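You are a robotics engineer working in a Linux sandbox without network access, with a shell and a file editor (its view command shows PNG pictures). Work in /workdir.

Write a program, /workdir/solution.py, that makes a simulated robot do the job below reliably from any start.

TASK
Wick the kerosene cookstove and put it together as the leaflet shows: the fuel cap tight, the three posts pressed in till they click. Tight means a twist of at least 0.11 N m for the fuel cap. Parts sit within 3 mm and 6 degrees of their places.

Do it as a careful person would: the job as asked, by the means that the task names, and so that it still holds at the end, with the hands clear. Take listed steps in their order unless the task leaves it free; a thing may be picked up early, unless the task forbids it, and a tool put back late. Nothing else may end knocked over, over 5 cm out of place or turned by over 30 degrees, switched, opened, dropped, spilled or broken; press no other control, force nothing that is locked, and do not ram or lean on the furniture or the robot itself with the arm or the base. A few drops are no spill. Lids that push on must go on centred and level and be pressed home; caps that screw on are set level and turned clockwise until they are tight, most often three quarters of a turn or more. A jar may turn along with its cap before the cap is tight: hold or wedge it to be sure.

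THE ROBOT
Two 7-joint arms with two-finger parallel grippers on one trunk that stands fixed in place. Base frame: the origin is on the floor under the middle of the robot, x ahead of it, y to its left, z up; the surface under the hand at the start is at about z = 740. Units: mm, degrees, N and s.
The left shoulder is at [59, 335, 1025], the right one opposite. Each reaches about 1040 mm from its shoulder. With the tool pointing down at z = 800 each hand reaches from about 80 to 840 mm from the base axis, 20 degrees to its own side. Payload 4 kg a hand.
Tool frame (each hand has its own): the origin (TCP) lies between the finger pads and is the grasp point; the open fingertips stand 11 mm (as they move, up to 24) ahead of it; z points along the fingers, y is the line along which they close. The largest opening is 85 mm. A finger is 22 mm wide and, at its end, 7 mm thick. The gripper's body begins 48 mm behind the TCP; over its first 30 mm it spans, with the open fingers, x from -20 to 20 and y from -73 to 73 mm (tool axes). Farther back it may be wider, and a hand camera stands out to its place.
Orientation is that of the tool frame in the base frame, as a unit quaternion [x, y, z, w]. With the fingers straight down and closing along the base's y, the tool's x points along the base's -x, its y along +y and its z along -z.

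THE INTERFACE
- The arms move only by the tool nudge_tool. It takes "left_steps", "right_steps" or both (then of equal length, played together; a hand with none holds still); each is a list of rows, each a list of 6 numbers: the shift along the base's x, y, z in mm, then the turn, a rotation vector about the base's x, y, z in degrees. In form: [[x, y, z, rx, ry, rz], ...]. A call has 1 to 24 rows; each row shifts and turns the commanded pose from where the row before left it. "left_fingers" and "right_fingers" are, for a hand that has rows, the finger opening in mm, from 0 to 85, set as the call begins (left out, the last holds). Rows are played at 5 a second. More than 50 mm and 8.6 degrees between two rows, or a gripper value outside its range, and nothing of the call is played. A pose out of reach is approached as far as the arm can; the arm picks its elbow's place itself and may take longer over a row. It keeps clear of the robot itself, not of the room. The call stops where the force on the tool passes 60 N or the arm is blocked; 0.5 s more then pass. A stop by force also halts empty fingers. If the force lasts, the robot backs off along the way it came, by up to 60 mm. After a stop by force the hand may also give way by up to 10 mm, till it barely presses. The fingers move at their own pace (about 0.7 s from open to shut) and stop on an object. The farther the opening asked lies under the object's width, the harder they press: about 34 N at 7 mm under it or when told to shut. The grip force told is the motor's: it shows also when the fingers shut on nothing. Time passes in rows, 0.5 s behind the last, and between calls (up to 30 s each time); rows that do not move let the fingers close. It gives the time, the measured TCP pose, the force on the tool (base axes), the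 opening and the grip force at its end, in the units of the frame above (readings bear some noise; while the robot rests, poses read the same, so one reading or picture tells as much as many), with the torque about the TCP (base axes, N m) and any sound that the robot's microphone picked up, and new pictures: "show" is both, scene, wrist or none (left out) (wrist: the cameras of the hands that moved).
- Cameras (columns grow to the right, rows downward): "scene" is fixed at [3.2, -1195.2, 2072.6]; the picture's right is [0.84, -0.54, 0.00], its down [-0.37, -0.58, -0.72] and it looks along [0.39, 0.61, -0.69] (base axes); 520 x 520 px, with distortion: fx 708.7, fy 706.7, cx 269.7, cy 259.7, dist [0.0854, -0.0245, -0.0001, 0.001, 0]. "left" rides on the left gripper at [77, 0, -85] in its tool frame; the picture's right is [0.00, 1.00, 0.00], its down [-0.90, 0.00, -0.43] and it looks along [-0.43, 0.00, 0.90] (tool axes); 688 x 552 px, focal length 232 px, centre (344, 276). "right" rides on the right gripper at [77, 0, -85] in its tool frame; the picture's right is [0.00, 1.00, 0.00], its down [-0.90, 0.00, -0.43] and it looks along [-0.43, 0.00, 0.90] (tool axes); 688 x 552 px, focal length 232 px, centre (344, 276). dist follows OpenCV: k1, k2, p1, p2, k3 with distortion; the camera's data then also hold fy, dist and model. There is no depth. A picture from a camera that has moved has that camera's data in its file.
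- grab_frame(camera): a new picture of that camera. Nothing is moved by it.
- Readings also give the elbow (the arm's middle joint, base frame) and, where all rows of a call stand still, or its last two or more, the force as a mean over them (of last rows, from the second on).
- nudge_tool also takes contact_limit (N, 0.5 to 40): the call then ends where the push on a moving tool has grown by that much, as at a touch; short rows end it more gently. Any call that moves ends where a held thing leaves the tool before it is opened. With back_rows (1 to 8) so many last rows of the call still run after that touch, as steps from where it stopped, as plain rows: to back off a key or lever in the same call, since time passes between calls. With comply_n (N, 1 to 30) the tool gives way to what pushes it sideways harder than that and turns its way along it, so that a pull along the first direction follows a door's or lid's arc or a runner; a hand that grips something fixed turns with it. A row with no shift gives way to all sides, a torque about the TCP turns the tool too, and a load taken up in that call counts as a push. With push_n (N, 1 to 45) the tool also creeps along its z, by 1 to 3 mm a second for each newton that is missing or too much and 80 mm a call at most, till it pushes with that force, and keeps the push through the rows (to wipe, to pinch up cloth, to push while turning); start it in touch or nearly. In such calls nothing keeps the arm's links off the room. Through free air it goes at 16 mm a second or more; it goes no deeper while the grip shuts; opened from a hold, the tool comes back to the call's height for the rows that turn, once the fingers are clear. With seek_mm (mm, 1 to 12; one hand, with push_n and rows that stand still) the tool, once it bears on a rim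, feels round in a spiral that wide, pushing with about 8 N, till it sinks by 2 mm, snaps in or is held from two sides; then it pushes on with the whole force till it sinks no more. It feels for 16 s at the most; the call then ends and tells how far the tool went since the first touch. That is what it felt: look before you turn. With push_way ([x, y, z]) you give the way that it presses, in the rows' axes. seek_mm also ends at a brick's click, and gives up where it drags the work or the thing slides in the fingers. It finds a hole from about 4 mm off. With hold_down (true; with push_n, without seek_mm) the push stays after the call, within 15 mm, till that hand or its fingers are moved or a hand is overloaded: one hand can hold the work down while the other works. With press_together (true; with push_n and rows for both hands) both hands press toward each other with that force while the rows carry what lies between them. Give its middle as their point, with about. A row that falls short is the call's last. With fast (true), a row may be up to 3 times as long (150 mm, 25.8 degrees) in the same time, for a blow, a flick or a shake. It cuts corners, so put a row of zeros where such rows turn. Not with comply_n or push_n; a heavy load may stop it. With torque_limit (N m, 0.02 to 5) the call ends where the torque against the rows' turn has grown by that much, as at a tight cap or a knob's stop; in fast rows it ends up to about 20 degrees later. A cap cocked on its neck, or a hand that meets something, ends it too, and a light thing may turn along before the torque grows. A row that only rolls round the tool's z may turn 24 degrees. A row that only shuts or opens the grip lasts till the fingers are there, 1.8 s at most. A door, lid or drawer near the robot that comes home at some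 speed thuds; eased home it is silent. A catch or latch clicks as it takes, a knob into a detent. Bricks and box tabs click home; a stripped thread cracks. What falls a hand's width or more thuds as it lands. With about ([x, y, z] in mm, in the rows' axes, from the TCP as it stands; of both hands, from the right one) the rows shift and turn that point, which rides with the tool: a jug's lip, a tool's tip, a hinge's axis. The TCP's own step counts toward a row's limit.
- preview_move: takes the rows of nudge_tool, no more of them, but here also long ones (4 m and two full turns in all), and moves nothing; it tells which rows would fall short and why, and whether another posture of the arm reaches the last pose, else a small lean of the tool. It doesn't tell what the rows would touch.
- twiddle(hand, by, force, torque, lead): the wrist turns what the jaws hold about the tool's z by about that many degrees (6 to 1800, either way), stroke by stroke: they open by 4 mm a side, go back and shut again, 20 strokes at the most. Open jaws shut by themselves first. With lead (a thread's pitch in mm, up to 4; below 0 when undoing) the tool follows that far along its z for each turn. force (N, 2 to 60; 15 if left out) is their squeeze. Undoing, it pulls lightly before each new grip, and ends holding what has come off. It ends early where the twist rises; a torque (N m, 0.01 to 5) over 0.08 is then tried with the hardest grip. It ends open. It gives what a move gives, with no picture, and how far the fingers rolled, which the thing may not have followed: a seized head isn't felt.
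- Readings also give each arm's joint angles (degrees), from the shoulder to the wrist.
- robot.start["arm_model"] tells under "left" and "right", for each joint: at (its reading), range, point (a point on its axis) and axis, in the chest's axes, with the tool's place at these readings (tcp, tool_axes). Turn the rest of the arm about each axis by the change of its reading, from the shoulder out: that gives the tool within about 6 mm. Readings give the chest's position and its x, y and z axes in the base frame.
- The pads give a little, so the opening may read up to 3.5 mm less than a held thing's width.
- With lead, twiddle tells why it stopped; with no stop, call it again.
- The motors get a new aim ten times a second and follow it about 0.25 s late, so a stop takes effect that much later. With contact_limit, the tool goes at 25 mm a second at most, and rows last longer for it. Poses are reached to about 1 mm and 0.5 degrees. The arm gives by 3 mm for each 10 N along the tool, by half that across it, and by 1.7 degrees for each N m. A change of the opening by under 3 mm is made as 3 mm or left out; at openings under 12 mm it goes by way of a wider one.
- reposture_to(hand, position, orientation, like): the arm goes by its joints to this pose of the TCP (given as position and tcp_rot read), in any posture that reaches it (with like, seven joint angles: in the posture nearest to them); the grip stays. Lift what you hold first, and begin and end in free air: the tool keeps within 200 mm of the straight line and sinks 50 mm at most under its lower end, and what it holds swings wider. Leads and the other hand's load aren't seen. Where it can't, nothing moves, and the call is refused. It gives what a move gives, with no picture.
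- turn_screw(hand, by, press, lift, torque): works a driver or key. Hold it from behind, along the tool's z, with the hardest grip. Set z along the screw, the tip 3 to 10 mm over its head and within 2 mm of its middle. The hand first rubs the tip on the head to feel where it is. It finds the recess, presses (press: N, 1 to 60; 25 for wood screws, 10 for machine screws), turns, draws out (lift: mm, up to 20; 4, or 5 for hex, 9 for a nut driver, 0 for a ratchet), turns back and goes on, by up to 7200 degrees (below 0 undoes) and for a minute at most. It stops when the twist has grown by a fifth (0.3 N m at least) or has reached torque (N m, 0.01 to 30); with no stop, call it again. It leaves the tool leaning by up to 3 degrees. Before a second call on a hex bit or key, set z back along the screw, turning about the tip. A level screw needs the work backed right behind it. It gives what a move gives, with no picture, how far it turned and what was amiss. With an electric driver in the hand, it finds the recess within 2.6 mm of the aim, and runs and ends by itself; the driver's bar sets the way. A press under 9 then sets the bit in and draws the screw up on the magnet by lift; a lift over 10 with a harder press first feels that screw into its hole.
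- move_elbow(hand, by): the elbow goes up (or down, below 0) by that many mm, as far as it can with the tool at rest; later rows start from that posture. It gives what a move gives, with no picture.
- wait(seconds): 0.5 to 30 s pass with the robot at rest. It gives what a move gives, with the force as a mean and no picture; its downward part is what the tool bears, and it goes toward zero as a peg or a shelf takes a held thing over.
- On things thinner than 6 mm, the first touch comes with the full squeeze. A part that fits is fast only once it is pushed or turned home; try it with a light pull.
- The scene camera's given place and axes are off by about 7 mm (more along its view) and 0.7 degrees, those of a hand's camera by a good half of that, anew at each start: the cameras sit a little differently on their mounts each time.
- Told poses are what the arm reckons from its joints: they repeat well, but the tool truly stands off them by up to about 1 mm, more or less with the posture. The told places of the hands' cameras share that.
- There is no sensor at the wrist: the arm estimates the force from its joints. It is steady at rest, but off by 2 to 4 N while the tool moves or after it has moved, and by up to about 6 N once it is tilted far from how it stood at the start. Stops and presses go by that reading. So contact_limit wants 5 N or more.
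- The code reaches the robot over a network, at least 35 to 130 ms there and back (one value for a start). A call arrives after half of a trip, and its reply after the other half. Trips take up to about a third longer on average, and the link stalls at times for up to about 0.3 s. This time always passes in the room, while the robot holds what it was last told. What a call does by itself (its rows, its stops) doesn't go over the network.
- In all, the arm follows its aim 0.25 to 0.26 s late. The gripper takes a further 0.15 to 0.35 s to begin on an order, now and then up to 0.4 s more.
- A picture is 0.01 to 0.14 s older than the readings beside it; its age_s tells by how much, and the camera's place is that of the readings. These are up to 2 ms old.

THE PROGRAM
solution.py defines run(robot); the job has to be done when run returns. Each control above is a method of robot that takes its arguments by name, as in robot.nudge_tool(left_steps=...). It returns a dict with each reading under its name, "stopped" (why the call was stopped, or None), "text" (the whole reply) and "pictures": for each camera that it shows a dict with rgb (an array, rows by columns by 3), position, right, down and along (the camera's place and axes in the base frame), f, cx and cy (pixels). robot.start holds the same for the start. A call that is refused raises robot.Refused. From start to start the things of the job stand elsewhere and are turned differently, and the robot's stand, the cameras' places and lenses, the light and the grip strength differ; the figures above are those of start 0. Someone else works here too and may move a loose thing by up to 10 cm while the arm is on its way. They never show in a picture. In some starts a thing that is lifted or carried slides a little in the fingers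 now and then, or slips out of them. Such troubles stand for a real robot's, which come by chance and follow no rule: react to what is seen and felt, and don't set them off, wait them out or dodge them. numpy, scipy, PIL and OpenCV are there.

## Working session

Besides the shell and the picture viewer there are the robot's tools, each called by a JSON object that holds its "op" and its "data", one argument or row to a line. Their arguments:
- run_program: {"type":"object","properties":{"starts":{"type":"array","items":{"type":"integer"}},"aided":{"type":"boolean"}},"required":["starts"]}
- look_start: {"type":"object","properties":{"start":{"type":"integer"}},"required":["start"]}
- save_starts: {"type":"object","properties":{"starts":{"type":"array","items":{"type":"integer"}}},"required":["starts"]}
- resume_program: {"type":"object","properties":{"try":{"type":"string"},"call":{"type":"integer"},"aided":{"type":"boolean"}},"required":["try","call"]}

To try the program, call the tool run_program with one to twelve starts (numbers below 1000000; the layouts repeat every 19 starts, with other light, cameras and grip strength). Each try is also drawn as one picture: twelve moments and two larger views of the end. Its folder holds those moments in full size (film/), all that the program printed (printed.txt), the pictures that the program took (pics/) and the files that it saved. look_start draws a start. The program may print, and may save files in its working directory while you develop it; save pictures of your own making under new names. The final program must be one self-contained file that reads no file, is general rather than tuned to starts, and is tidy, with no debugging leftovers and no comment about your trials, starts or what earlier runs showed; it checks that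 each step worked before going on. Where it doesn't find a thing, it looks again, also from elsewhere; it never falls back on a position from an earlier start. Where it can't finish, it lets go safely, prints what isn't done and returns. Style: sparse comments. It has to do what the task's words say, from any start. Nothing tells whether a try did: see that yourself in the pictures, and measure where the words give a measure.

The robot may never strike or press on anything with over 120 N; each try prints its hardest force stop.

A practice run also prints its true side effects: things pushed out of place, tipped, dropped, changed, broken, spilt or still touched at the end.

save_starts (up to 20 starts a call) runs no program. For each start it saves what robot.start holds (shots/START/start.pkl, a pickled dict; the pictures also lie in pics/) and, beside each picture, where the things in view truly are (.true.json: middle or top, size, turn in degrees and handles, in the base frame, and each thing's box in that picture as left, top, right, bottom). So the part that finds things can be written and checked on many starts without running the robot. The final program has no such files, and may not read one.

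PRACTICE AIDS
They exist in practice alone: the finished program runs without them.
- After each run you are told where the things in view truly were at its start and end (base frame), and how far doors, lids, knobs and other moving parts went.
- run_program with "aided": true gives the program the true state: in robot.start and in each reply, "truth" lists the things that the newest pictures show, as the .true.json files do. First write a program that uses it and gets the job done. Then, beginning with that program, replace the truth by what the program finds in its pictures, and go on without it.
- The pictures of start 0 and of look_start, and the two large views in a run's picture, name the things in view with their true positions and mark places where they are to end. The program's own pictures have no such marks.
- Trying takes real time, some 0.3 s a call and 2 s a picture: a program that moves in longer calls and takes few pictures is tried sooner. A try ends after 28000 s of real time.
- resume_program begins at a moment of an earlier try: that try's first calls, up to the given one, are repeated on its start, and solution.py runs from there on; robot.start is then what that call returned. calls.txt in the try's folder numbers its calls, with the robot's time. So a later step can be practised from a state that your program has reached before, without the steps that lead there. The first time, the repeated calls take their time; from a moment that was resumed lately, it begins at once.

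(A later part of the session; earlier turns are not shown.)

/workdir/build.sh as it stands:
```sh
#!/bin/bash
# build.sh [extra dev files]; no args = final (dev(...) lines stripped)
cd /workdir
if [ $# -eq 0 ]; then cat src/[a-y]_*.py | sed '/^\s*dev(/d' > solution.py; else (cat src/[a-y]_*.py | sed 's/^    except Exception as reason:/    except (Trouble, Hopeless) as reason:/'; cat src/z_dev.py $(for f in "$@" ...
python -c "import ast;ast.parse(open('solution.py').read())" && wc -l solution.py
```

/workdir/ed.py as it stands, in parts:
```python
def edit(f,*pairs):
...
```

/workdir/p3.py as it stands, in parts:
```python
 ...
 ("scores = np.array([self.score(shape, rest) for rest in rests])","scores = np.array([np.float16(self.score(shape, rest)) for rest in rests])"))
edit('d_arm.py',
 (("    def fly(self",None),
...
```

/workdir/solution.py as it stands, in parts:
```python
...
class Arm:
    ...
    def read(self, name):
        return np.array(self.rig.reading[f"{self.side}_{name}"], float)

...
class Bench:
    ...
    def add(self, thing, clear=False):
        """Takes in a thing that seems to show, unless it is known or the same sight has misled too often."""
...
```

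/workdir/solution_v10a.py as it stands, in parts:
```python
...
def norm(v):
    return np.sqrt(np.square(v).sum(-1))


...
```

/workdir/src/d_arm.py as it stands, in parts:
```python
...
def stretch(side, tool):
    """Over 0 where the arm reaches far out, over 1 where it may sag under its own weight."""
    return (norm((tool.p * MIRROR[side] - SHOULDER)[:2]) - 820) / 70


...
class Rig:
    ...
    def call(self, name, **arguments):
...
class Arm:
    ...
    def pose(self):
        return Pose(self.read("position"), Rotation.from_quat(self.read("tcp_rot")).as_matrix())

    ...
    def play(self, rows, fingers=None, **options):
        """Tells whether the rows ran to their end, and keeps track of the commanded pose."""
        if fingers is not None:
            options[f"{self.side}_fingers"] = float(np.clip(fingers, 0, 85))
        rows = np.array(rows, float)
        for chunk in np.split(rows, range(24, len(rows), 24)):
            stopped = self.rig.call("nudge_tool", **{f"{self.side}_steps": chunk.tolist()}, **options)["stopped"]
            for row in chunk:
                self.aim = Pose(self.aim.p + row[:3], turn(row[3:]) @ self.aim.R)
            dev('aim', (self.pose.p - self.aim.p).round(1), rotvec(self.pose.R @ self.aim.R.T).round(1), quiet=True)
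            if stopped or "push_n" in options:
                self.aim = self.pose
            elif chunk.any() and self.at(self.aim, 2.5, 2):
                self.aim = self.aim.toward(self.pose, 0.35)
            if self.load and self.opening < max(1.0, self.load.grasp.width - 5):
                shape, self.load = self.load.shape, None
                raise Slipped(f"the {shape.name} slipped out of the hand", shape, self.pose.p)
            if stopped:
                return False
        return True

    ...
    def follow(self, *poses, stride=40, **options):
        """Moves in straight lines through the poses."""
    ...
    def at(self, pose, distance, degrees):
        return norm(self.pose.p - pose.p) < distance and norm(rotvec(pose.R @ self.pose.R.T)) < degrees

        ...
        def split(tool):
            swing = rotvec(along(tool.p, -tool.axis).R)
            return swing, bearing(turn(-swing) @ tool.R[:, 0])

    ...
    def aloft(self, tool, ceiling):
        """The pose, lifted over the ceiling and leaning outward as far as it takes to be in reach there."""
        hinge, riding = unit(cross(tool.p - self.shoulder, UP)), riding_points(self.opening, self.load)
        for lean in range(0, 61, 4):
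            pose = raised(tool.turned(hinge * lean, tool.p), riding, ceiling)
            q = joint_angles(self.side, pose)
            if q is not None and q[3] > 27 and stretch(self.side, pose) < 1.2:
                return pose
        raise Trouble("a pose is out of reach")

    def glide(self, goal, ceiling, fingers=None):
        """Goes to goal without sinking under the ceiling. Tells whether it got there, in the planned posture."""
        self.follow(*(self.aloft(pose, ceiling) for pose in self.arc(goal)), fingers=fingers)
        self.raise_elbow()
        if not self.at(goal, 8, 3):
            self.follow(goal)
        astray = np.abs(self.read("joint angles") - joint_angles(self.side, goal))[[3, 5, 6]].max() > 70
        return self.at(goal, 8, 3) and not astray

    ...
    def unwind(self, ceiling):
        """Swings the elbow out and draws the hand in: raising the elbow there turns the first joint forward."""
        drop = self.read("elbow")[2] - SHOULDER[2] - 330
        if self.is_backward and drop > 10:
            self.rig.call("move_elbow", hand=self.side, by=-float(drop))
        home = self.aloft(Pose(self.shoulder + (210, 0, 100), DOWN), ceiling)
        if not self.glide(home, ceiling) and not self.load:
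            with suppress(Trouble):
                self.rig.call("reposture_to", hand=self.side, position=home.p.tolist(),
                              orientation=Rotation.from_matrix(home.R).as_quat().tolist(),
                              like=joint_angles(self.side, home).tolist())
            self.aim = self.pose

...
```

```bash
cd /workdir; cat > x_stuck.py <<'E'


def run(robot):
    print('\n'.join(l for l in robot.start['text'].split('\n') if not l.startswith(('left_', 'chest'))))
    r = robot.nudge_tool(right_steps=[[0] * 6] * 3)
    print('\n'.join(l for l in r['text'].split('\n') if not l.startswith(('left_', 'chest'))))
E
./build.sh x_stuck.py; grep -h "out of reach, approached" runs/0[3-4]*/log.txt | grep nudge | sed -E 's/.*q \[/q [/' | cut -c1-260 | head -12; grep -h "^#- aim" runs/0[3-4]*/log.txt | python -c "
import sys,re,numpy as np
E=np.array([[float(x) for x in re.findall(r'-?[\d.]+(?:e-?\d+)?',l[6:])] for l in sys.stdin]); print(len(E), (np.linalg.norm(E[:,:3],axis=1)>8).sum())"
```

```text
1922 solution.py
q [20, 67, 8, 2, 0, 86, -19] ['right hand out of reach, approached as far as the arm can: row 2 (row 2: joint 4 at its end (1 is at the shoulder); short by 1.0 mm and 4.0 degrees)']
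q [47, 67, -8, 2, 25, 91, -44] ['right hand out of reach, approached as far as the arm can: row 2 (row 2: joint 4 at its end (1 is at the shoulder); short by 1.0 mm and 4.0 degrees)']
q [20, 67, -15, 1, 22, 86, -19] ['right hand out of reach, approached as far as the arm can: row 2 (row 2: joint 4 at its end (1 is at the shoulder); short by 0.0 mm and 4.0 degrees)']
q [20, 67, 0, 2, 7, 86, -19] ['right hand out of reach, approached as far as the arm can: row 2 (row 2: joint 4 at its end (1 is at the shoulder); short by 1.0 mm and 3.0 degrees)']
q [47, 66, -11, 3, 27, 90, -45] ['right hand out of reach, approached as far as the arm can: row 2 (row 2: joint 4 at its end (1 is at the shoulder); short by 1.0 mm and 4.0 degrees)']
q [20, 67, -14, 2, 21, 86, -19] ['right hand out of reach, approached as far as the arm can: row 2 (row 2: joint 4 at its end (1 is at the shoulder); short by 1.0 mm and 4.0 degrees)']
q [47, 67, -10, 1, 26, 91, -44] ['right hand out of reach, approached as far as the arm can: row 2 (row 2: joint 4 at its end (1 is at the shoulder); short by 1.0 mm and 4.0 degrees)']
q [47, 67, -16, 1, 33, 91, -44] ['right hand out of reach, approached as far as the arm can: row 2 (row 2: joint 4 at its end (1 is at the shoulder); short by 1.0 mm and 4.0 degrees)']
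q [47, 66, 0, 2, 17, 91, -44] ['right hand out of reach, approached as far as the arm can: row 2 (row 2: joint 4 at its end (1 is at the shoulder); short by 1.0 mm and 4.0 degrees)']
q [33, 68, -19, 3, 32, 78, -34] ['right hand out of reach, approached as far as the arm can: row 2 (row 2: joint 4 at its end (1 is at the shoulder); short by 1.0 mm and 5.0 degrees)']
q [47, 66, -14, 2, 30, 90, -45] ['right hand out of reach, approached as far as the arm can: row 2 (row 2: joint 4 at its end (1 is at the shoulder); short by 1.0 mm and 4.0 degrees)']
q [47, 65, 2, 2, 14, 91, -44] ['right hand out of reach, approached as far as the arm can: row 2 (row 2: joint 4 at its end (1 is at the shoulder); short by 2.0 mm and 6.0 degrees)']Traceback (most recent call last):
  File "<string>", line 3, in <module>
    E=np.array([[float(x) for x in re.findall(r'-?[\d.]+(?:e-?\d+)?',l[6:])] for l in sys.stdin]); print(len(E), (np.linalg.norm(E[:,:3],axis=1)>8).sum())
ValueError: setting an array element with a sequence. The requested array has an inhomogeneous shape after 1 dimensions. The detected shape was (14213,) + inhomogeneous part.
```

{"op": "resume_program", "data": {
  "try": "050_start231",
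  "call": 545
}}

```text
start 231: the program ran to its end; ended at 1022 s after 1 calls; force stops 0; side effects: ks post1 is still touched; picture: runs/053_start231/film.png
truly, at the start (base frame, mm): cotton wick middle [545.0, 55.0, 781.0], turned -90.0 degrees; cotton wick middle [545.0, 103.0, 781.0], turned -90.0 degrees; cotton wick middle [545.0, 151.0, 781.0], turned -90.0 degrees; cotton wick middle [545.0, 199.0, 781.0], turned -90.0 degrees; cotton wick middle [497.0, 55.0, 781.0], turned -90.0 degrees; cotton wick middle [497.0, 103.0, 781.0], turned -90.0 degrees; cotton wick middle [497.0, 151.0, 781.0], turned -90.0 degrees; cotton wick middle [497.0, 199.0, 781.0], turned -90.0 degrees; narrow flame sleeve middle [482.0, -464.0, 787.0], turned 114.0 degrees; flame spreader middle [571.0, -401.0, 764.0], turned -180.0 degrees; wide flame sleeve middle [774.0, -443.0, 793.0], turned -101.0 degrees; burner casing middle [728.0, -305.0, 799.0], turned -90.0 degrees; pot ring middle [685.0, 150.0, 764.0], turned -90.0 degrees; fuel cap middle [545.0, -556.0, 749.0], turned 100.0 degrees; stove post middle [515.0, -270.0, 820.0], turned -90.0 degrees; stove post middle [515.0, -330.0, 820.0], turned -90.0 degrees
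truly, at the end (base frame, mm): cotton wick middle [650.0, -135.0, 841.0], turned -105.0 degrees; cotton wick middle [626.0, -146.0, 841.0], turned -149.0 degrees; cotton wick middle [599.0, -135.0, 841.0], turned -170.0 degrees; cotton wick middle [589.0, -110.0, 841.0], turned 149.0 degrees; cotton wick middle [661.0, -110.0, 841.0], turned 180.0 degrees; cotton wick middle [651.0, -84.0, 841.0], turned -59.0 degrees; cotton wick middle [624.0, -74.0, 841.0], turned -170.0 degrees; cotton wick middle [600.0, -85.0, 841.0], turned 169.0 degrees; flame spreader middle [625.0, -110.0, 917.0], turned -25.0 degrees; wide flame sleeve middle [624.0, -110.0, 883.0], turned -72.0 degrees; burner casing middle [625.0, -109.0, 889.0], turned -89.0 degrees; pot ring middle [685.0, 150.0, 764.0], turned -90.0 degrees; fuel cap middle [535.0, -110.0, 834.0], turned 66.0 degrees; stove post middle [708.0, -110.0, 881.0], turned -40.0 degrees; stove post middle [530.0, -462.0, 941.0], turned 81.0 degrees; stove post middle [583.0, -38.0, 881.0], turned -47.0 degrees
time: 1020.7
right_position: [553.5, -463.2, 962.4]
right_tcp_rot: [0.961, -0.023, -0.276, -0.007]
right_ft_force: [2.2, -0.8, 3.1]
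right_ft_torque: [0.27, 0.12, -0.14]
right_opening: 14.1
right_finger_force: 40.6
right_joint angles: [-9.9, 58.4, 8.6, 35.3, -0.1, 117.9, 13.8]
right_elbow: [413.1, -397.1, 1244.0]
right hand out of reach, approached as far as the arm can: row 6 (row 6: joint 6 at its end (1 is at the shoulder); short by 38.0 mm and 0.0 degrees)
right joints allow a turn about the tool's z of: [190.0, -170.0]
time: 1022.0
right_position: [553.6, -463.1, 962.1]
right_tcp_rot: [0.961, -0.023, -0.276, -0.007]
right_ft_force: [2.2, -0.9, 3.2]
right_mean force: [2.21, -0.86, 3.21]
right_ft_torque: [0.28, 0.11, -0.14]
right_opening: 14.1
right_finger_force: 40.6
right_joint angles: [-9.9, 58.4, 8.7, 35.4, -0.1, 117.8, 13.8]
right_elbow: [413.1, -397.1, 1244.0]
right joints allow a turn about the tool's z of: [190.0, -170.0]
```

```bash
cd /workdir; python - <<'E'
from ed import edit
edit('d_arm.py',
('''            stopped = self.rig.call("nudge_tool", **{f"{self.side}_steps": chunk.tolist()}, **options)["stopped"]
''','''            reply = self.rig.call("nudge_tool", **{f"{self.side}_steps": chunk.tolist()}, **options)
            stopped = reply["stopped"] or "out of reach" in reply["text"]
'''),
('''            if stopped or "push_n" in options:''','''            if stopped:'''),
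("            if q is not None and q[3] > 27 and stretch(self.side, pose) < 1.2:\n","            if q is not None and q[3] > 27 and q[5] < 108 and stretch(self.side, pose) < 1.2:\n"),
('''        if not self.at(goal, 8, 3):
            self.follow(goal)
        astray''','''        if not self.at(goal, 8, 3):
            self.aim = self.pose
            self.follow(goal)
        astray'''),
("        if not self.glide(home, ceiling) and not self.load:\n","        if not self.glide(home, ceiling) and (not self.load or self.pose.p[2] > ceiling + 100):\n"))
E
grep -n "push_n" src/*.py; ./build.sh; awk 'length>120' solution.py; grep -n "dev(" solution.py; cp solution.py solution_v11.py; grep -h "out of reach, approached" runs/0[2-4]*/log.txt | grep nudge | grep -v "joint 4 at its end" | sed -E 's/ F .* q \[/ q [/' | cut -c1-300 | head; grep -l "joint 4 at its end" runs/0[2-4]*/log.txt | tr '\n' ' '; grep -v "^#- aim" runs/032_start15/log.txt | grep -m1 -B6 -A5 "joint 4 at its end" | sed -E 's/ F .* q \[/ q [/' | cut -c1-200
```

```text
1860 solution.py
220 nudge r 4  t 356.5 (2.9) [708.0, -287.6, 939.7] q [-9, 74, -2, 5, -29, 114, 78] ['right hand out of reach, approached as far as the arm can: row 4 (row 4: joint 4, 6 at its end (1 is at the shoulder); short by 0.0 mm and 6.0 degrees']
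609 nudge r 6  t 1035.5 (2.8) [552.4, -451.4, 964.6] q [-8, 57, 7, 36, 1, 117, 14] ['right hand out of reach, approached as far as the arm can: row 6 (row 6: joint 6 at its end (1 is at the shoulder); short by 34.0 mm and 0.0 degrees)']
425 nudge r 6  t 677.1 (2.4) [569.3, -422.4, 981.4] q [-17, 57, -15, 33, 4, 117, 11] ['right hand out of reach, approached as far as the arm can: row 6 (row 6: joint 6 at its end (1 is at the shoulder); short by 21.0 mm and 0.0 degrees)']
235 nudge l 11  t 413.0 (3.7) [660.4, 88.9, 980.1] q [175, -62, 95, 62, 75, 92, -61] ['left hand out of reach, approached as far as the arm can: row 10 (row 10: joint 1 at its end (1 is at the shoulder); short by 13.0 mm and 3.0 degrees)']
700 nudge r 3 {'right_fingers': 30.0} t 1603.0 (1.3) [555.2, -410.4, 998.0] q [-6, 53, 4, 38, 1, 117, 9] ['right hand out of reach, approached as far as the arm can: row 3 (row 3: joint 6 at its end (1 is at the shoulder); short by 8.0 mm and 3.0 degrees)']
729 nudge r 6  t 1658.4 (2.1) [559.8, -418.5, 962.6] q [-6, 57, 5, 36, 0, 117, 8] ['right hand out of reach, approached as far as the arm can: row 6 (row 6: joint 6 at its end (1 is at the shoulder); short by 38.0 mm and 0.0 degrees)']
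runs/032_start15/log.txt runs/032_start2/log.txt 250 nudge r 6  t 425.9 (2.6) [897.8, -311.6, 980.3] q [-6, 61, -9, 27, -7, 61, 17] 
251 nudge r 6  t 427.9 (2.1) [810.3, -141.8, 978.9] q [-9, 54, -27, 51, -13, 51, 46] 
## DROP flame spreader [  82. -177.  192.]
252 nudge r 2 {'right_fingers': 24.0} t 429.3 (2.6) [810.3, -141.6, 979.0] q [-8, 54, -27, 51, -13, 51, 46] ['heard: thud']
253 nudge r 1 {'right_fingers': 0.0} t 430.5 (2.5) [810.3, -141.6, 979.0] q [-8, 54, -27, 51, -13, 51, 46] 
254 nudge r 8 {'right_fingers': 85.0} t 432.7 (1.6) [833.6, -89.2, 1020.0] q [21, 56, 7, 28, 1, 67, -20] 
255 nudge r 3  t 433.8 (0.9) [833.6, -89.4, 1019.4] q [20, 67, 8, 2, 0, 86, -19] ['right hand out of reach, approached as far as the arm can: row 2 (row 2: joint 4 at its end (1 is at the shoulder); s
256 nudge r 2 {'right_fingers': 85.0} t 435.9 (1.3) [833.9, -89.7, 1018.8] q [24, 51, 15, 40, -5, 56, -17] 
257 nudge r 1  t 436.7 (0.5) [833.8, -89.5, 1019.1] q [24, 51, 15, 40, -5, 56, -17] 
258 nudge r 17  t 440.9 (2.7) [269.6, -330.6, 1123.4] q [23, -18, 16, 106, 4, 87, -8] 
259 nudge r 1  t 441.7 (0.7) [270.1, -330.3, 1123.4] q [23, -18, 16, 106, 4, 87, -8] 
260 repos r 0  t 444.3 (1.7) [269.1, -330.3, 1125.5] q [1, -14, 1, 104, 0, 90, 0] 
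```

{"op": "run_program", "data": {
  "starts": [237,238,239,240,241]
}}

```text
start 237: the program ran to its end; ended at 707 s after 466 calls; force stops 0; side effects: none; picture: runs/054_start237/film.png
truly, at the start (base frame, mm): cotton wick middle [545.0, 155.0, 781.0], turned -90.0 degrees; cotton wick middle [545.0, 203.0, 781.0], turned -90.0 degrees; cotton wick middle [545.0, 251.0, 781.0], turned -90.0 degrees; cotton wick middle [545.0, 299.0, 781.0], turned -90.0 degrees; cotton wick middle [497.0, 155.0, 781.0], turned -90.0 degrees; cotton wick middle [497.0, 203.0, 781.0], turned -90.0 degrees; cotton wick middle [497.0, 251.0, 781.0], turned -90.0 degrees; cotton wick middle [497.0, 299.0, 781.0], turned -90.0 degrees; narrow flame sleeve middle [615.0, -190.0, 787.0], turned -90.0 degrees; flame spreader middle [610.0, -280.0, 764.0], turned -90.0 degrees; wide flame sleeve middle [779.0, -381.0, 791.0], turned 106.0 degrees; burner casing middle [728.0, -205.0, 799.0], turned -90.0 degrees; pot ring middle [685.0, 250.0, 764.0], turned -90.0 degrees; fuel cap middle [531.0, -357.0, 761.0], turned -55.0 degrees; stove post middle [515.0, -170.0, 820.0], turned -90.0 degrees; stove post middle [515.0, -230.0, 820.0], turned -90.0 degrees
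truly, at the end (base frame, mm): narrow flame sleeve middle [625.0, -10.0, 877.0], turned -59.0 degrees; flame spreader middle [626.0, -10.0, 917.0], turned -150.0 degrees; wide flame sleeve middle [624.0, -10.0, 883.0], turned 173.0 degrees; burner casing middle [625.0, -10.0, 889.0], turned 1.0 degrees; pot ring middle [625.0, -11.0, 949.0], turned -90.0 degrees; fuel cap middle [535.0, -10.0, 834.0], turned 80.0 degrees; stove post middle [708.0, -10.0, 881.0], turned -150.0 degrees; stove post middle [583.0, 62.0, 881.0], turned -54.0 degrees; stove post middle [583.0, -82.0, 881.0], turned -133.0 degrees

start 238: the program ran to its end; ended at 712 s after 443 calls; force stops 0; side effects: none; picture: runs/054_start238/film.png
truly, at the start (base frame, mm): cotton wick middle [645.0, 55.0, 781.0], turned -90.0 degrees; cotton wick middle [645.0, 103.0, 781.0], turned -90.0 degrees; cotton wick middle [645.0, 151.0, 781.0], turned -90.0 degrees; cotton wick middle [645.0, 199.0, 781.0], turned -90.0 degrees; cotton wick middle [597.0, 55.0, 781.0], turned -90.0 degrees; cotton wick middle [597.0, 103.0, 781.0], turned -90.0 degrees; cotton wick middle [597.0, 151.0, 781.0], turned -90.0 degrees; cotton wick middle [597.0, 199.0, 781.0], turned -90.0 degrees; narrow flame sleeve middle [684.0, -298.0, 787.0], turned -170.0 degrees; flame spreader middle [556.0, -160.0, 760.0], turned 92.0 degrees; wide flame sleeve middle [791.0, -490.0, 793.0], turned 6.0 degrees; burner casing middle [828.0, -305.0, 799.0], turned -90.0 degrees; pot ring middle [785.0, 150.0, 764.0], turned -90.0 degrees; fuel cap middle [651.0, -499.0, 761.0], turned 107.0 degrees; stove post middle [615.0, -270.0, 820.0], turned -90.0 degrees; stove post middle [615.0,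 -330.0, 820.0], turned -90.0 degrees
truly, at the end (base frame, mm): cotton wick middle [725.0, -146.0, 841.0], turned -107.0 degrees; cotton wick middle [700.0, -135.0, 841.0], turned -149.0 degrees; cotton wick middle [689.0, -110.0, 841.0], turned 149.0 degrees; cotton wick middle [699.0, -84.0, 841.0], turned -152.0 degrees; flame spreader middle [724.0, -109.0, 917.0], turned -178.0 degrees; wide flame sleeve middle [725.0, -111.0, 883.0], turned 39.0 degrees; burner casing middle [725.0, -110.0, 889.0], turned -76.0 degrees; pot ring middle [725.0, -109.0, 949.0], turned -90.0 degrees; fuel cap middle [635.0, -110.0, 834.0], turned -72.0 degrees; stove post middle [808.0, -110.0, 881.0], turned -28.0 degrees; stove post middle [683.0, -38.0, 881.0], turned -57.0 degrees; stove post middle [684.0, -182.0, 881.0], turned -122.0 degrees

start 239: the program ran to its end; ended at 731 s after 481 calls; force stops 0; side effects: none; picture: runs/054_start239/film.png
truly, at the start (base frame, mm): cotton wick middle [595.0, 105.0, 781.0], turned -90.0 degrees; cotton wick middle [595.0, 153.0, 781.0], turned -90.0 degrees; cotton wick middle [595.0, 201.0, 781.0], turned -90.0 degrees; cotton wick middle [595.0, 249.0, 781.0], turned -90.0 degrees; cotton wick middle [547.0, 105.0, 781.0], turned -90.0 degrees; cotton wick middle [547.0, 153.0, 781.0], turned -90.0 degrees; cotton wick middle [547.0, 201.0, 781.0], turned -90.0 degrees; cotton wick middle [547.0, 249.0, 781.0], turned -90.0 degrees; narrow flame sleeve middle [652.0, -317.0, 787.0], turned 8.0 degrees; flame spreader middle [559.0, -417.0, 764.0], turned -137.0 degrees; wide flame sleeve middle [748.0, -457.0, 793.0], turned -177.0 degrees; burner casing middle [778.0, -255.0, 799.0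], turned -90.0 degrees; pot ring middle [735.0, 200.0, 764.0], turned -90.0 degrees; fuel cap middle [509.0, -335.0, 756.0], turned -149.0 degrees; stove post middle [565.0, -220.0, 820.0], turned -90.0 degrees; stove post middle [565.0, -280.0, 820.0], turned -90.0 degrees
truly, at the end (base frame, mm): cotton wick middle [701.0, -85.0, 841.0], turned -88.0 degrees; cotton wick middle [675.0, -96.0, 841.0], turned -136.0 degrees; narrow flame sleeve middle [675.0, -61.0, 877.0], turned -22.0 degrees; flame spreader middle [675.0, -61.0, 917.0], turned -151.0 degrees; wide flame sleeve middle [675.0, -59.0, 883.0], turned -146.0 degrees; burner casing middle [675.0, -60.0, 889.0], turned -44.0 degrees; pot ring middle [675.0, -61.0, 949.0], turned -90.0 degrees; fuel cap middle [585.0, -60.0, 834.0], turned -100.0 degrees; stove post middle [758.0, -60.0, 881.0], turned -132.0 degrees; stove post middle [634.0, -132.0, 881.0], turned -120.0 degrees
the fuel cap is not where it was; trying again

start 240: the program ran to its end; ended at 987 s after 630 calls; force stops 0; side effects: none; picture: runs/054_start240/film.png
truly, at the start (base frame, mm): cotton wick middle [645.0, 205.0, 781.0], turned -90.0 degrees; cotton wick middle [645.0, 253.0, 781.0], turned -90.0 degrees; cotton wick middle [645.0, 301.0, 781.0], turned -90.0 degrees; cotton wick middle [645.0, 349.0, 781.0], turned -90.0 degrees; cotton wick middle [597.0, 205.0, 781.0], turned -90.0 degrees; cotton wick middle [597.0, 253.0, 781.0], turned -90.0 degrees; cotton wick middle [597.0, 301.0, 781.0], turned -90.0 degrees; cotton wick middle [597.0, 349.0, 781.0], turned -90.0 degrees; narrow flame sleeve middle [673.0, -136.0, 787.0], turned 28.0 degrees; flame spreader middle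 [585.0, -309.0, 764.0], turned 95.0 degrees; wide flame sleeve middle [806.0, -352.0, 793.0], turned 25.0 degrees; burner casing middle [828.0, -155.0, 799.0], turned -90.0 degrees; pot ring middle [785.0, 300.0, 764.0], turned -90.0 degrees; fuel cap middle [699.0, -372.0, 755.0], turned 149.0 degrees; stove post middle [615.0, -120.0, 820.0], turned -90.0 degrees; stove post middle [615.0, -180.0, 820.0], turned -90.0 degrees
truly, at the end (base frame, mm): cotton wick middle [725.0, 76.0, 841.0], turned -62.0 degrees; cotton wick middle [699.0, 65.0, 841.0], turned -164.0 degrees; flame spreader middle [726.0, 40.0, 917.0], turned 64.0 degrees; wide flame sleeve middle [725.0, 39.0, 883.0], turned 83.0 degrees; burner casing middle [725.0, 39.0, 889.0], turned -75.0 degrees; pot ring middle [726.0, 41.0, 949.0], turned -90.0 degrees; fuel cap middle [635.0, 40.0, 834.0], turned 23.0 degrees; stove post middle [808.0, 40.0, 881.0], turned -57.0 degrees; stove post middle [684.0, 112.0, 881.0], turned -31.0 degrees; stove post middle [683.0, -32.0, 881.0], turned -118.0 degrees
the fuel cap does not go in; trying again

start 241: the program ran to its end; ended at 789 s after 505 calls; force stops 0; side effects: none; picture: runs/054_start241/film.png
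truly, at the start (base frame, mm): cotton wick middle [545.0, 55.0, 781.0], turned -90.0 degrees; cotton wick middle [545.0, 103.0, 781.0], turned -90.0 degrees; cotton wick middle [545.0, 151.0, 781.0], turned -90.0 degrees; cotton wick middle [545.0, 199.0, 781.0], turned -90.0 degrees; cotton wick middle [497.0, 55.0, 781.0], turned -90.0 degrees; cotton wick middle [497.0, 103.0, 781.0], turned -90.0 degrees; cotton wick middle [497.0, 151.0, 781.0], turned -90.0 degrees; cotton wick middle [497.0, 199.0, 781.0], turned -90.0 degrees; narrow flame sleeve middle [413.0, -152.0, 767.0], turned 95.0 degrees; flame spreader middle [603.0, -281.0, 764.0], turned 128.0 degrees; wide flame sleeve middle [734.0, -470.0, 793.0], turned 94.0 degrees; burner casing middle [728.0, -305.0, 799.0], turned -90.0 degrees; pot ring middle [703.0, 248.0, 764.0], turned 118.0 degrees; fuel cap middle [653.0, -497.0, 761.0], turned -114.0 degrees; stove post middle [515.0, -270.0, 820.0], turned -90.0 degrees; stove post middle [515.0, -330.0, 820.0], turned -90.0 degrees
truly, at the end (base frame, mm): narrow flame sleeve middle [626.0, -110.0, 877.0], turned -164.0 degrees; flame spreader middle [625.0, -110.0, 917.0], turned -171.0 degrees; wide flame sleeve middle [625.0, -111.0, 883.0], turned 138.0 degrees; burner casing middle [625.0, -110.0, 889.0], turned -159.0 degrees; pot ring middle [626.0, -109.0, 949.0], turned 30.0 degrees; fuel cap middle [535.0, -110.0, 834.0], turned 67.0 degrees; stove post middle [708.0, -110.0, 881.0], turned -146.0 degrees; stove post middle [584.0, -38.0, 881.0], turned 171.0 degrees; stove post middle [584.0, -182.0, 881.0], turned -29.0 degrees
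the burner casing slipped out of the hand; trying again
the stove post slipped out of the hand; trying again
```

{"op": "run_program", "data": {
  "starts": [242,243,244,245,246]
}}

```text
start 242: the program ran to its end; ended at 821 s after 492 calls; force stops 0; side effects: none; picture: runs/055_start242/film.png
truly, at the start (base frame, mm): cotton wick middle [595.0, 55.0, 781.0], turned -90.0 degrees; cotton wick middle [595.0, 103.0, 781.0], turned -90.0 degrees; cotton wick middle [595.0, 151.0, 781.0], turned -90.0 degrees; cotton wick middle [595.0, 199.0, 781.0], turned -90.0 degrees; cotton wick middle [547.0, 55.0, 781.0], turned -90.0 degrees; cotton wick middle [547.0, 103.0, 781.0], turned -90.0 degrees; cotton wick middle [547.0, 151.0, 781.0], turned -90.0 degrees; cotton wick middle [547.0, 199.0, 781.0], turned -90.0 degrees; narrow flame sleeve middle [691.0, -507.0, 787.0], turned -176.0 degrees; flame spreader middle [580.0, -484.0, 764.0], turned -109.0 degrees; wide flame sleeve middle [805.0, -521.0, 789.0], turned 21.0 degrees; burner casing middle [778.0, -305.0, 799.0], turned -90.0 degrees; pot ring middle [769.0, 234.0, 764.0], turned 9.0 degrees; fuel cap middle [733.0, -411.0, 761.0], turned 100.0 degrees; stove post middle [565.0, -270.0, 820.0], turned -90.0 degrees; stove post middle [565.0, -330.0, 820.0], turned -90.0 degrees
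truly, at the end (base frame, mm): cotton wick middle [700.0, -135.0, 841.0], turned -105.0 degrees; cotton wick middle [675.0, -145.0, 841.0], turned -149.0 degrees; narrow flame sleeve middle [675.0, -110.0, 877.0], turned 157.0 degrees; flame spreader middle [676.0, -110.0, 917.0], turned -117.0 degrees; wide flame sleeve middle [676.0, -109.0, 883.0], turned 72.0 degrees; burner casing middle [675.0, -110.0, 889.0], turned -26.0 degrees; pot ring middle [675.0, -111.0, 949.0], turned -90.0 degrees; fuel cap middle [585.0, -109.0, 834.0], turned -140.0 degrees; stove post middle [758.0, -110.0, 881.0], turned -29.0 degrees; stove post middle [633.0, -38.0, 881.0], turned -59.0 degrees; stove post middle [633.0, -181.0, 881.0], turned -121.0 degrees
the fingers missed the flame spreader; trying again
the flame spreader slipped out of the hand; trying again
the flame spreader is out of reach; trying again

start 243: the program ran to its end; ended at 859 s after 545 calls; force stops 0; side effects: none; picture: runs/055_start243/film.png
truly, at the start (base frame, mm): cotton wick middle [645.0, 205.0, 781.0], turned -90.0 degrees; cotton wick middle [645.0, 253.0, 781.0], turned -90.0 degrees; cotton wick middle [645.0, 301.0, 781.0], turned -90.0 degrees; cotton wick middle [645.0, 349.0, 781.0], turned -90.0 degrees; cotton wick middle [597.0, 205.0, 781.0], turned -90.0 degrees; cotton wick middle [597.0, 253.0, 781.0], turned -90.0 degrees; cotton wick middle [597.0, 301.0, 781.0], turned -90.0 degrees; cotton wick middle [597.0, 349.0, 781.0], turned -90.0 degrees; narrow flame sleeve middle [715.0, -140.0, 787.0], turned -90.0 degrees; flame spreader middle [899.0, -308.0, 761.0], turned 119.0 degrees; wide flame sleeve middle [718.0, -379.0, 790.0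], turned -171.0 degrees; burner casing middle [828.0, -155.0, 799.0], turned -90.0 degrees; pot ring middle [785.0, 300.0, 764.0], turned -90.0 degrees; fuel cap middle [593.0, -337.0, 761.0], turned -149.0 degrees; stove post middle [615.0, -120.0, 820.0], turned -90.0 degrees; stove post middle [615.0, -180.0, 820.0], turned -90.0 degrees
truly, at the end (base frame, mm): cotton wick middle [750.0, 15.0, 841.0], turned -166.0 degrees; narrow flame sleeve middle [725.0, 41.0, 877.0], turned -30.0 degrees; flame spreader middle [725.0, 42.0, 917.0], turned -178.0 degrees; wide flame sleeve middle [724.0, 40.0, 883.0], turned -177.0 degrees; burner casing middle [725.0, 41.0, 889.0], turned -78.0 degrees; pot ring middle [725.0, 41.0, 949.0], turned -90.0 degrees; fuel cap middle [635.0, 40.0, 834.0], turned 1.0 degrees; stove post middle [808.0, 40.0, 881.0], turned -50.0 degrees; stove post middle [683.0, 112.0, 881.0], turned -30.0 degrees; stove post middle [683.0, -32.0, 881.0], turned -118.0 degrees
the fingers missed the pot ring; trying again

start 244: the program ran to its end; ended at 719 s after 459 calls; force stops 0; side effects: none; picture: runs/055_start244/film.png
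truly, at the start (base frame, mm): cotton wick middle [545.0, 155.0, 781.0], turned -90.0 degrees; cotton wick middle [545.0, 203.0, 781.0], turned -90.0 degrees; cotton wick middle [545.0, 251.0, 781.0], turned -90.0 degrees; cotton wick middle [545.0, 299.0, 781.0], turned -90.0 degrees; cotton wick middle [497.0, 155.0, 781.0], turned -90.0 degrees; cotton wick middle [497.0, 203.0, 781.0], turned -90.0 degrees; cotton wick middle [497.0, 251.0, 781.0], turned -90.0 degrees; cotton wick middle [497.0, 299.0, 781.0], turned -90.0 degrees; narrow flame sleeve middle [506.0, -375.0, 787.0], turned 89.0 degrees; flame spreader middle [643.0, -320.0, 764.0], turned 96.0 degrees; wide flame sleeve middle [764.0, -337.0, 793.0], turned -18.0 degrees; burner casing middle [728.0, -205.0, 799.0], turned -90.0 degrees; pot ring middle [685.0, 250.0, 764.0], turned -90.0 degrees; fuel cap middle [608.0, -421.0, 755.0], turned 175.0 degrees; stove post middle [515.0, -170.0, 820.0], turned -90.0 degrees; stove post middle [515.0, -230.0, 820.0], turned -90.0 degrees
truly, at the end (base frame, mm): narrow flame sleeve middle [625.0, -9.0, 877.0], turned 44.0 degrees; flame spreader middle [626.0, -10.0, 917.0], turned 51.0 degrees; wide flame sleeve middle [625.0, -10.0, 883.0], turned 12.0 degrees; burner casing middle [625.0, -9.0, 889.0], turned -29.0 degrees; pot ring middle [625.0, -11.0, 949.0], turned -90.0 degrees; fuel cap middle [535.0, -10.0, 834.0], turned 83.0 degrees; stove post middle [708.0, -10.0, 881.0], turned -150.0 degrees; stove post middle [583.0, 62.0, 881.0], turned -59.0 degrees; stove post middle [583.0, -82.0, 881.0], turned -134.0 degrees
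the burner casing slipped out of the hand; trying again

start 245: the program ran to its end; ended at 1091 s after 487 calls; force stops 0; side effects: none; picture: runs/055_start245/film.png
truly, at the start (base frame, mm): cotton wick middle [645.0, 155.0, 781.0], turned -90.0 degrees; cotton wick middle [645.0, 203.0, 781.0], turned -90.0 degrees; cotton wick middle [645.0, 251.0, 781.0], turned -90.0 degrees; cotton wick middle [645.0, 299.0, 781.0], turned -90.0 degrees; cotton wick middle [597.0, 155.0, 781.0], turned -90.0 degrees; cotton wick middle [597.0, 203.0, 781.0], turned -90.0 degrees; cotton wick middle [597.0, 251.0, 781.0], turned -90.0 degrees; cotton wick middle [597.0, 299.0, 781.0], turned -90.0 degrees; narrow flame sleeve middle [673.0, -256.0, 787.0], turned -128.0 degrees; flame spreader middle [556.0, -338.0, 760.0], turned -92.0 degrees; wide flame sleeve middle [659.0, -424.0, 791.0], turned -104.0 degrees; burner casing middle [828.0, -205.0, 799.0], turned -90.0 degrees; pot ring middle [785.0, 250.0, 764.0], turned -90.0 degrees; fuel cap middle [575.0, -218.0, 761.0], turned -91.0 degrees; stove post middle [615.0, -170.0, 820.0], turned -90.0 degrees; stove post middle [615.0, -230.0, 820.0], turned -90.0 degrees
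truly, at the end (base frame, mm): cotton wick middle [751.0, -35.0, 841.0], turned -106.0 degrees; cotton wick middle [725.0, -46.0, 841.0], turned -136.0 degrees; cotton wick middle [700.0, -35.0, 841.0], turned -165.0 degrees; cotton wick middle [689.0, -10.0, 841.0], turned -91.0 degrees; cotton wick middle [761.0, -10.0, 841.0], turned -165.0 degrees; cotton wick middle [750.0, 15.0, 841.0], turned 164.0 degrees; cotton wick middle [725.0, 26.0, 841.0], turned -165.0 degrees; cotton wick middle [700.0, 16.0, 841.0], turned -46.0 degrees; narrow flame sleeve middle [725.0, -10.0, 877.0], turned -102.0 degrees; flame spreader middle [544.0, -329.0, 754.0], turned -25.0 degrees; wide flame sleeve middle [659.0, -425.0, 791.0], turned -104.0 degrees; burner casing middle [828.0, -205.0, 799.0], turned -90.0 degrees; pot ring middle [785.0, 250.0, 764.0], turned -90.0 degrees; fuel cap middle [635.0, -10.0, 834.0], turned 87.0 degrees; stove post middle [615.0, -170.0, 820.0], turned -90.0 degrees; stove post middle [615.0, -230.0, 820.0], turned -90.0 degrees
the flame spreader slipped out of the hand; trying again
the flame spreader is out of reach; trying again
the flame spreader is out of reach; trying again
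the flame spreader is out of reach; trying again
the flame spreader is not where it was; trying again
the flame spreader is out of reach; trying again
the flame spreader is out of reach; trying again
the flame spreader is out of reach; trying again
the flame spreader is out of reach; trying again
the flame spreader is out of reach; trying again
Stopped: the flame spreader is not to be found. Not done: flame spreader, wide flame sleeve, burner casing, stove post, stove post, stove post, pot ring.

start 246: the program ran to its end; ended at 1739 s after 751 calls; force stops 0; side effects: none; picture: runs/055_start246/film.png
truly, at the start (base frame, mm): cotton wick middle [645.0, 255.0, 781.0], turned -90.0 degrees; cotton wick middle [645.0, 303.0, 781.0], turned -90.0 degrees; cotton wick middle [645.0, 351.0, 781.0], turned -90.0 degrees; cotton wick middle [645.0, 399.0, 781.0], turned -90.0 degrees; cotton wick middle [597.0, 255.0, 781.0], turned -90.0 degrees; cotton wick middle [597.0, 303.0, 781.0], turned -90.0 degrees; cotton wick middle [597.0, 351.0, 781.0], turned -90.0 degrees; cotton wick middle [597.0, 399.0, 781.0], turned -90.0 degrees; narrow flame sleeve middle [683.0, -105.0, 787.0], turned 89.0 degrees; flame spreader middle [695.0, -195.0, 764.0], turned -109.0 degrees; wide flame sleeve middle [897.0, -315.0, 788.0], turned 1.0 degrees; burner casing middle [828.0, -105.0, 799.0], turned -90.0 degrees; pot ring middle [785.0, 350.0, 764.0], turned -90.0 degrees; fuel cap middle [878.0, -207.0, 761.0], turned -172.0 degrees; stove post middle [615.0, -70.0, 820.0], turned -90.0 degrees; stove post middle [615.0, -130.0, 820.0], turned -90.0 degrees
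truly, at the end (base frame, mm): cotton wick middle [751.0, 65.0, 841.0], turned -16.0 degrees; cotton wick middle [725.0, 55.0, 841.0], turned -16.0 degrees; cotton wick middle [700.0, 65.0, 841.0], turned -164.0 degrees; cotton wick middle [700.0, 116.0, 841.0], turned -119.0 degrees; cotton wick middle [761.0, 90.0, 841.0], turned -151.0 degrees; cotton wick middle [751.0, 116.0, 841.0], turned -91.0 degrees; cotton wick middle [725.0, 127.0, 841.0], turned -179.0 degrees; cotton wick middle [623.0, 294.0, 756.0], turned 30.0 degrees; narrow flame sleeve middle [683.0, -105.0, 787.0], turned 89.0 degrees; flame spreader middle [695.0, -195.0, 764.0], turned -109.0 degrees; wide flame sleeve middle [510.0, 9.0, 781.0], turned -33.0 degrees; burner casing middle [828.0, -105.0, 799.0], turned -90.0 degrees; pot ring middle [785.0, 350.0, 764.0], turned -90.0 degrees; fuel cap middle [635.0, 90.0, 834.0], turned -51.0 degrees; stove post middle [615.0, -70.0, 820.0], turned -90.0 degrees; stove post middle [615.0, -130.0, 820.0], turned -90.0 degrees
the wick slipped out of the hand; trying again
the wick is out of reach; trying again
the wick is out of reach; trying again
the wick is out of reach; trying again
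the wick is out of reach; trying again
the wick is out of reach; trying again
the wick is out of reach; trying again
the wick is not where it was; trying again
the wick is out of reach; trying again
the wick is out of reach; trying again
the wick is out of reach; trying again
the wick is out of reach; trying again
the wick is out of reach; trying again
the wick is out of reach; trying again
Stopped: the wick is not to be found. Not done: wick, narrow flame sleeve, flame spreader, wide flame sleeve, burner casing, stove post, stove post, stove post, pot ring.
```

```bash
cd /workdir; cmp solution.py solution_v11.py && echo same; grep -n "open(\|pickle\|truth\|dev(" solution.py; head -12 solution.py; python - <<'E'
import ast,re
s=open('/workdir/solution.py').read(); t=ast.parse(s)
names=set()
for n in ast.walk(t):
    if isinstance(n,(ast.FunctionDef,ast.ClassDef)): names.add(n.name)
    if isinstance(n,ast.Name) and isinstance(n.ctx,ast.Store): names.add(n.id)
    if isinstance(n,ast.alias): names.add(n.asname or n.name)
print('used once:',[n for n in names if not n.startswith('__') and len(re.findall(r'\b'+re.escape(n)+r'\b',s))<2])
E
```

```text
same
"""Wicks and assembles the kerosene cookstove in the leaflet's order. Units: mm, degrees, N."""
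from collections import namedtuple
from contextlib import suppress
from functools import lru_cache
from itertools import groupby

import cv2
import numpy as np
from scipy.ndimage import gaussian_filter1d
from scipy.spatial import cKDTree
from scipy.spatial.transform import Rotation

used once: []
```

```bash
cd /workdir; cmp solution.py runs/055_start246/solution.py && echo same
```

```text
same
```

View /workdir/runs/055_start245/film.png

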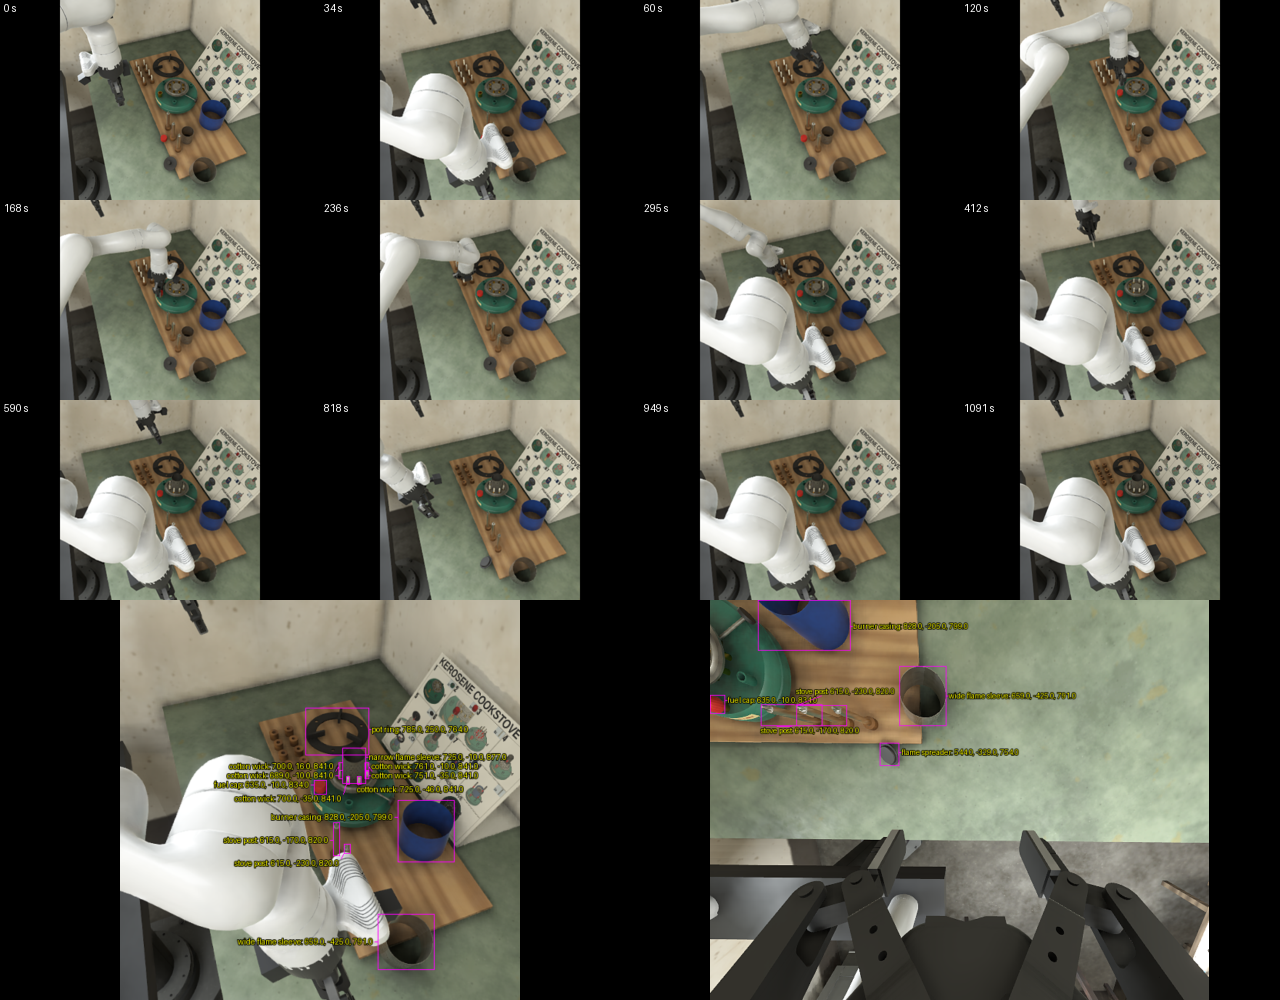

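View /workdir/runs/055_start246/film.png

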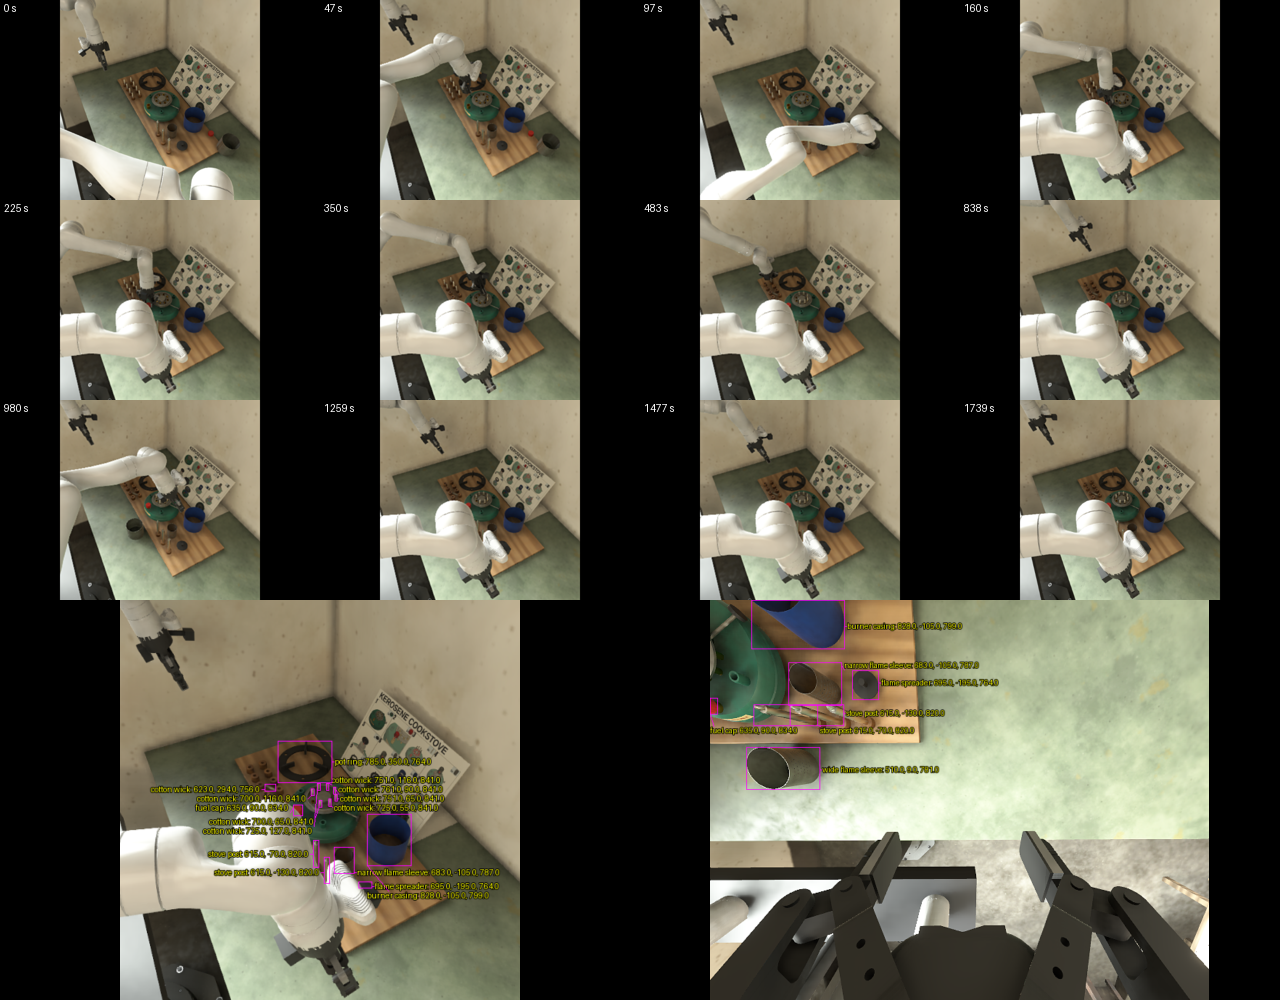

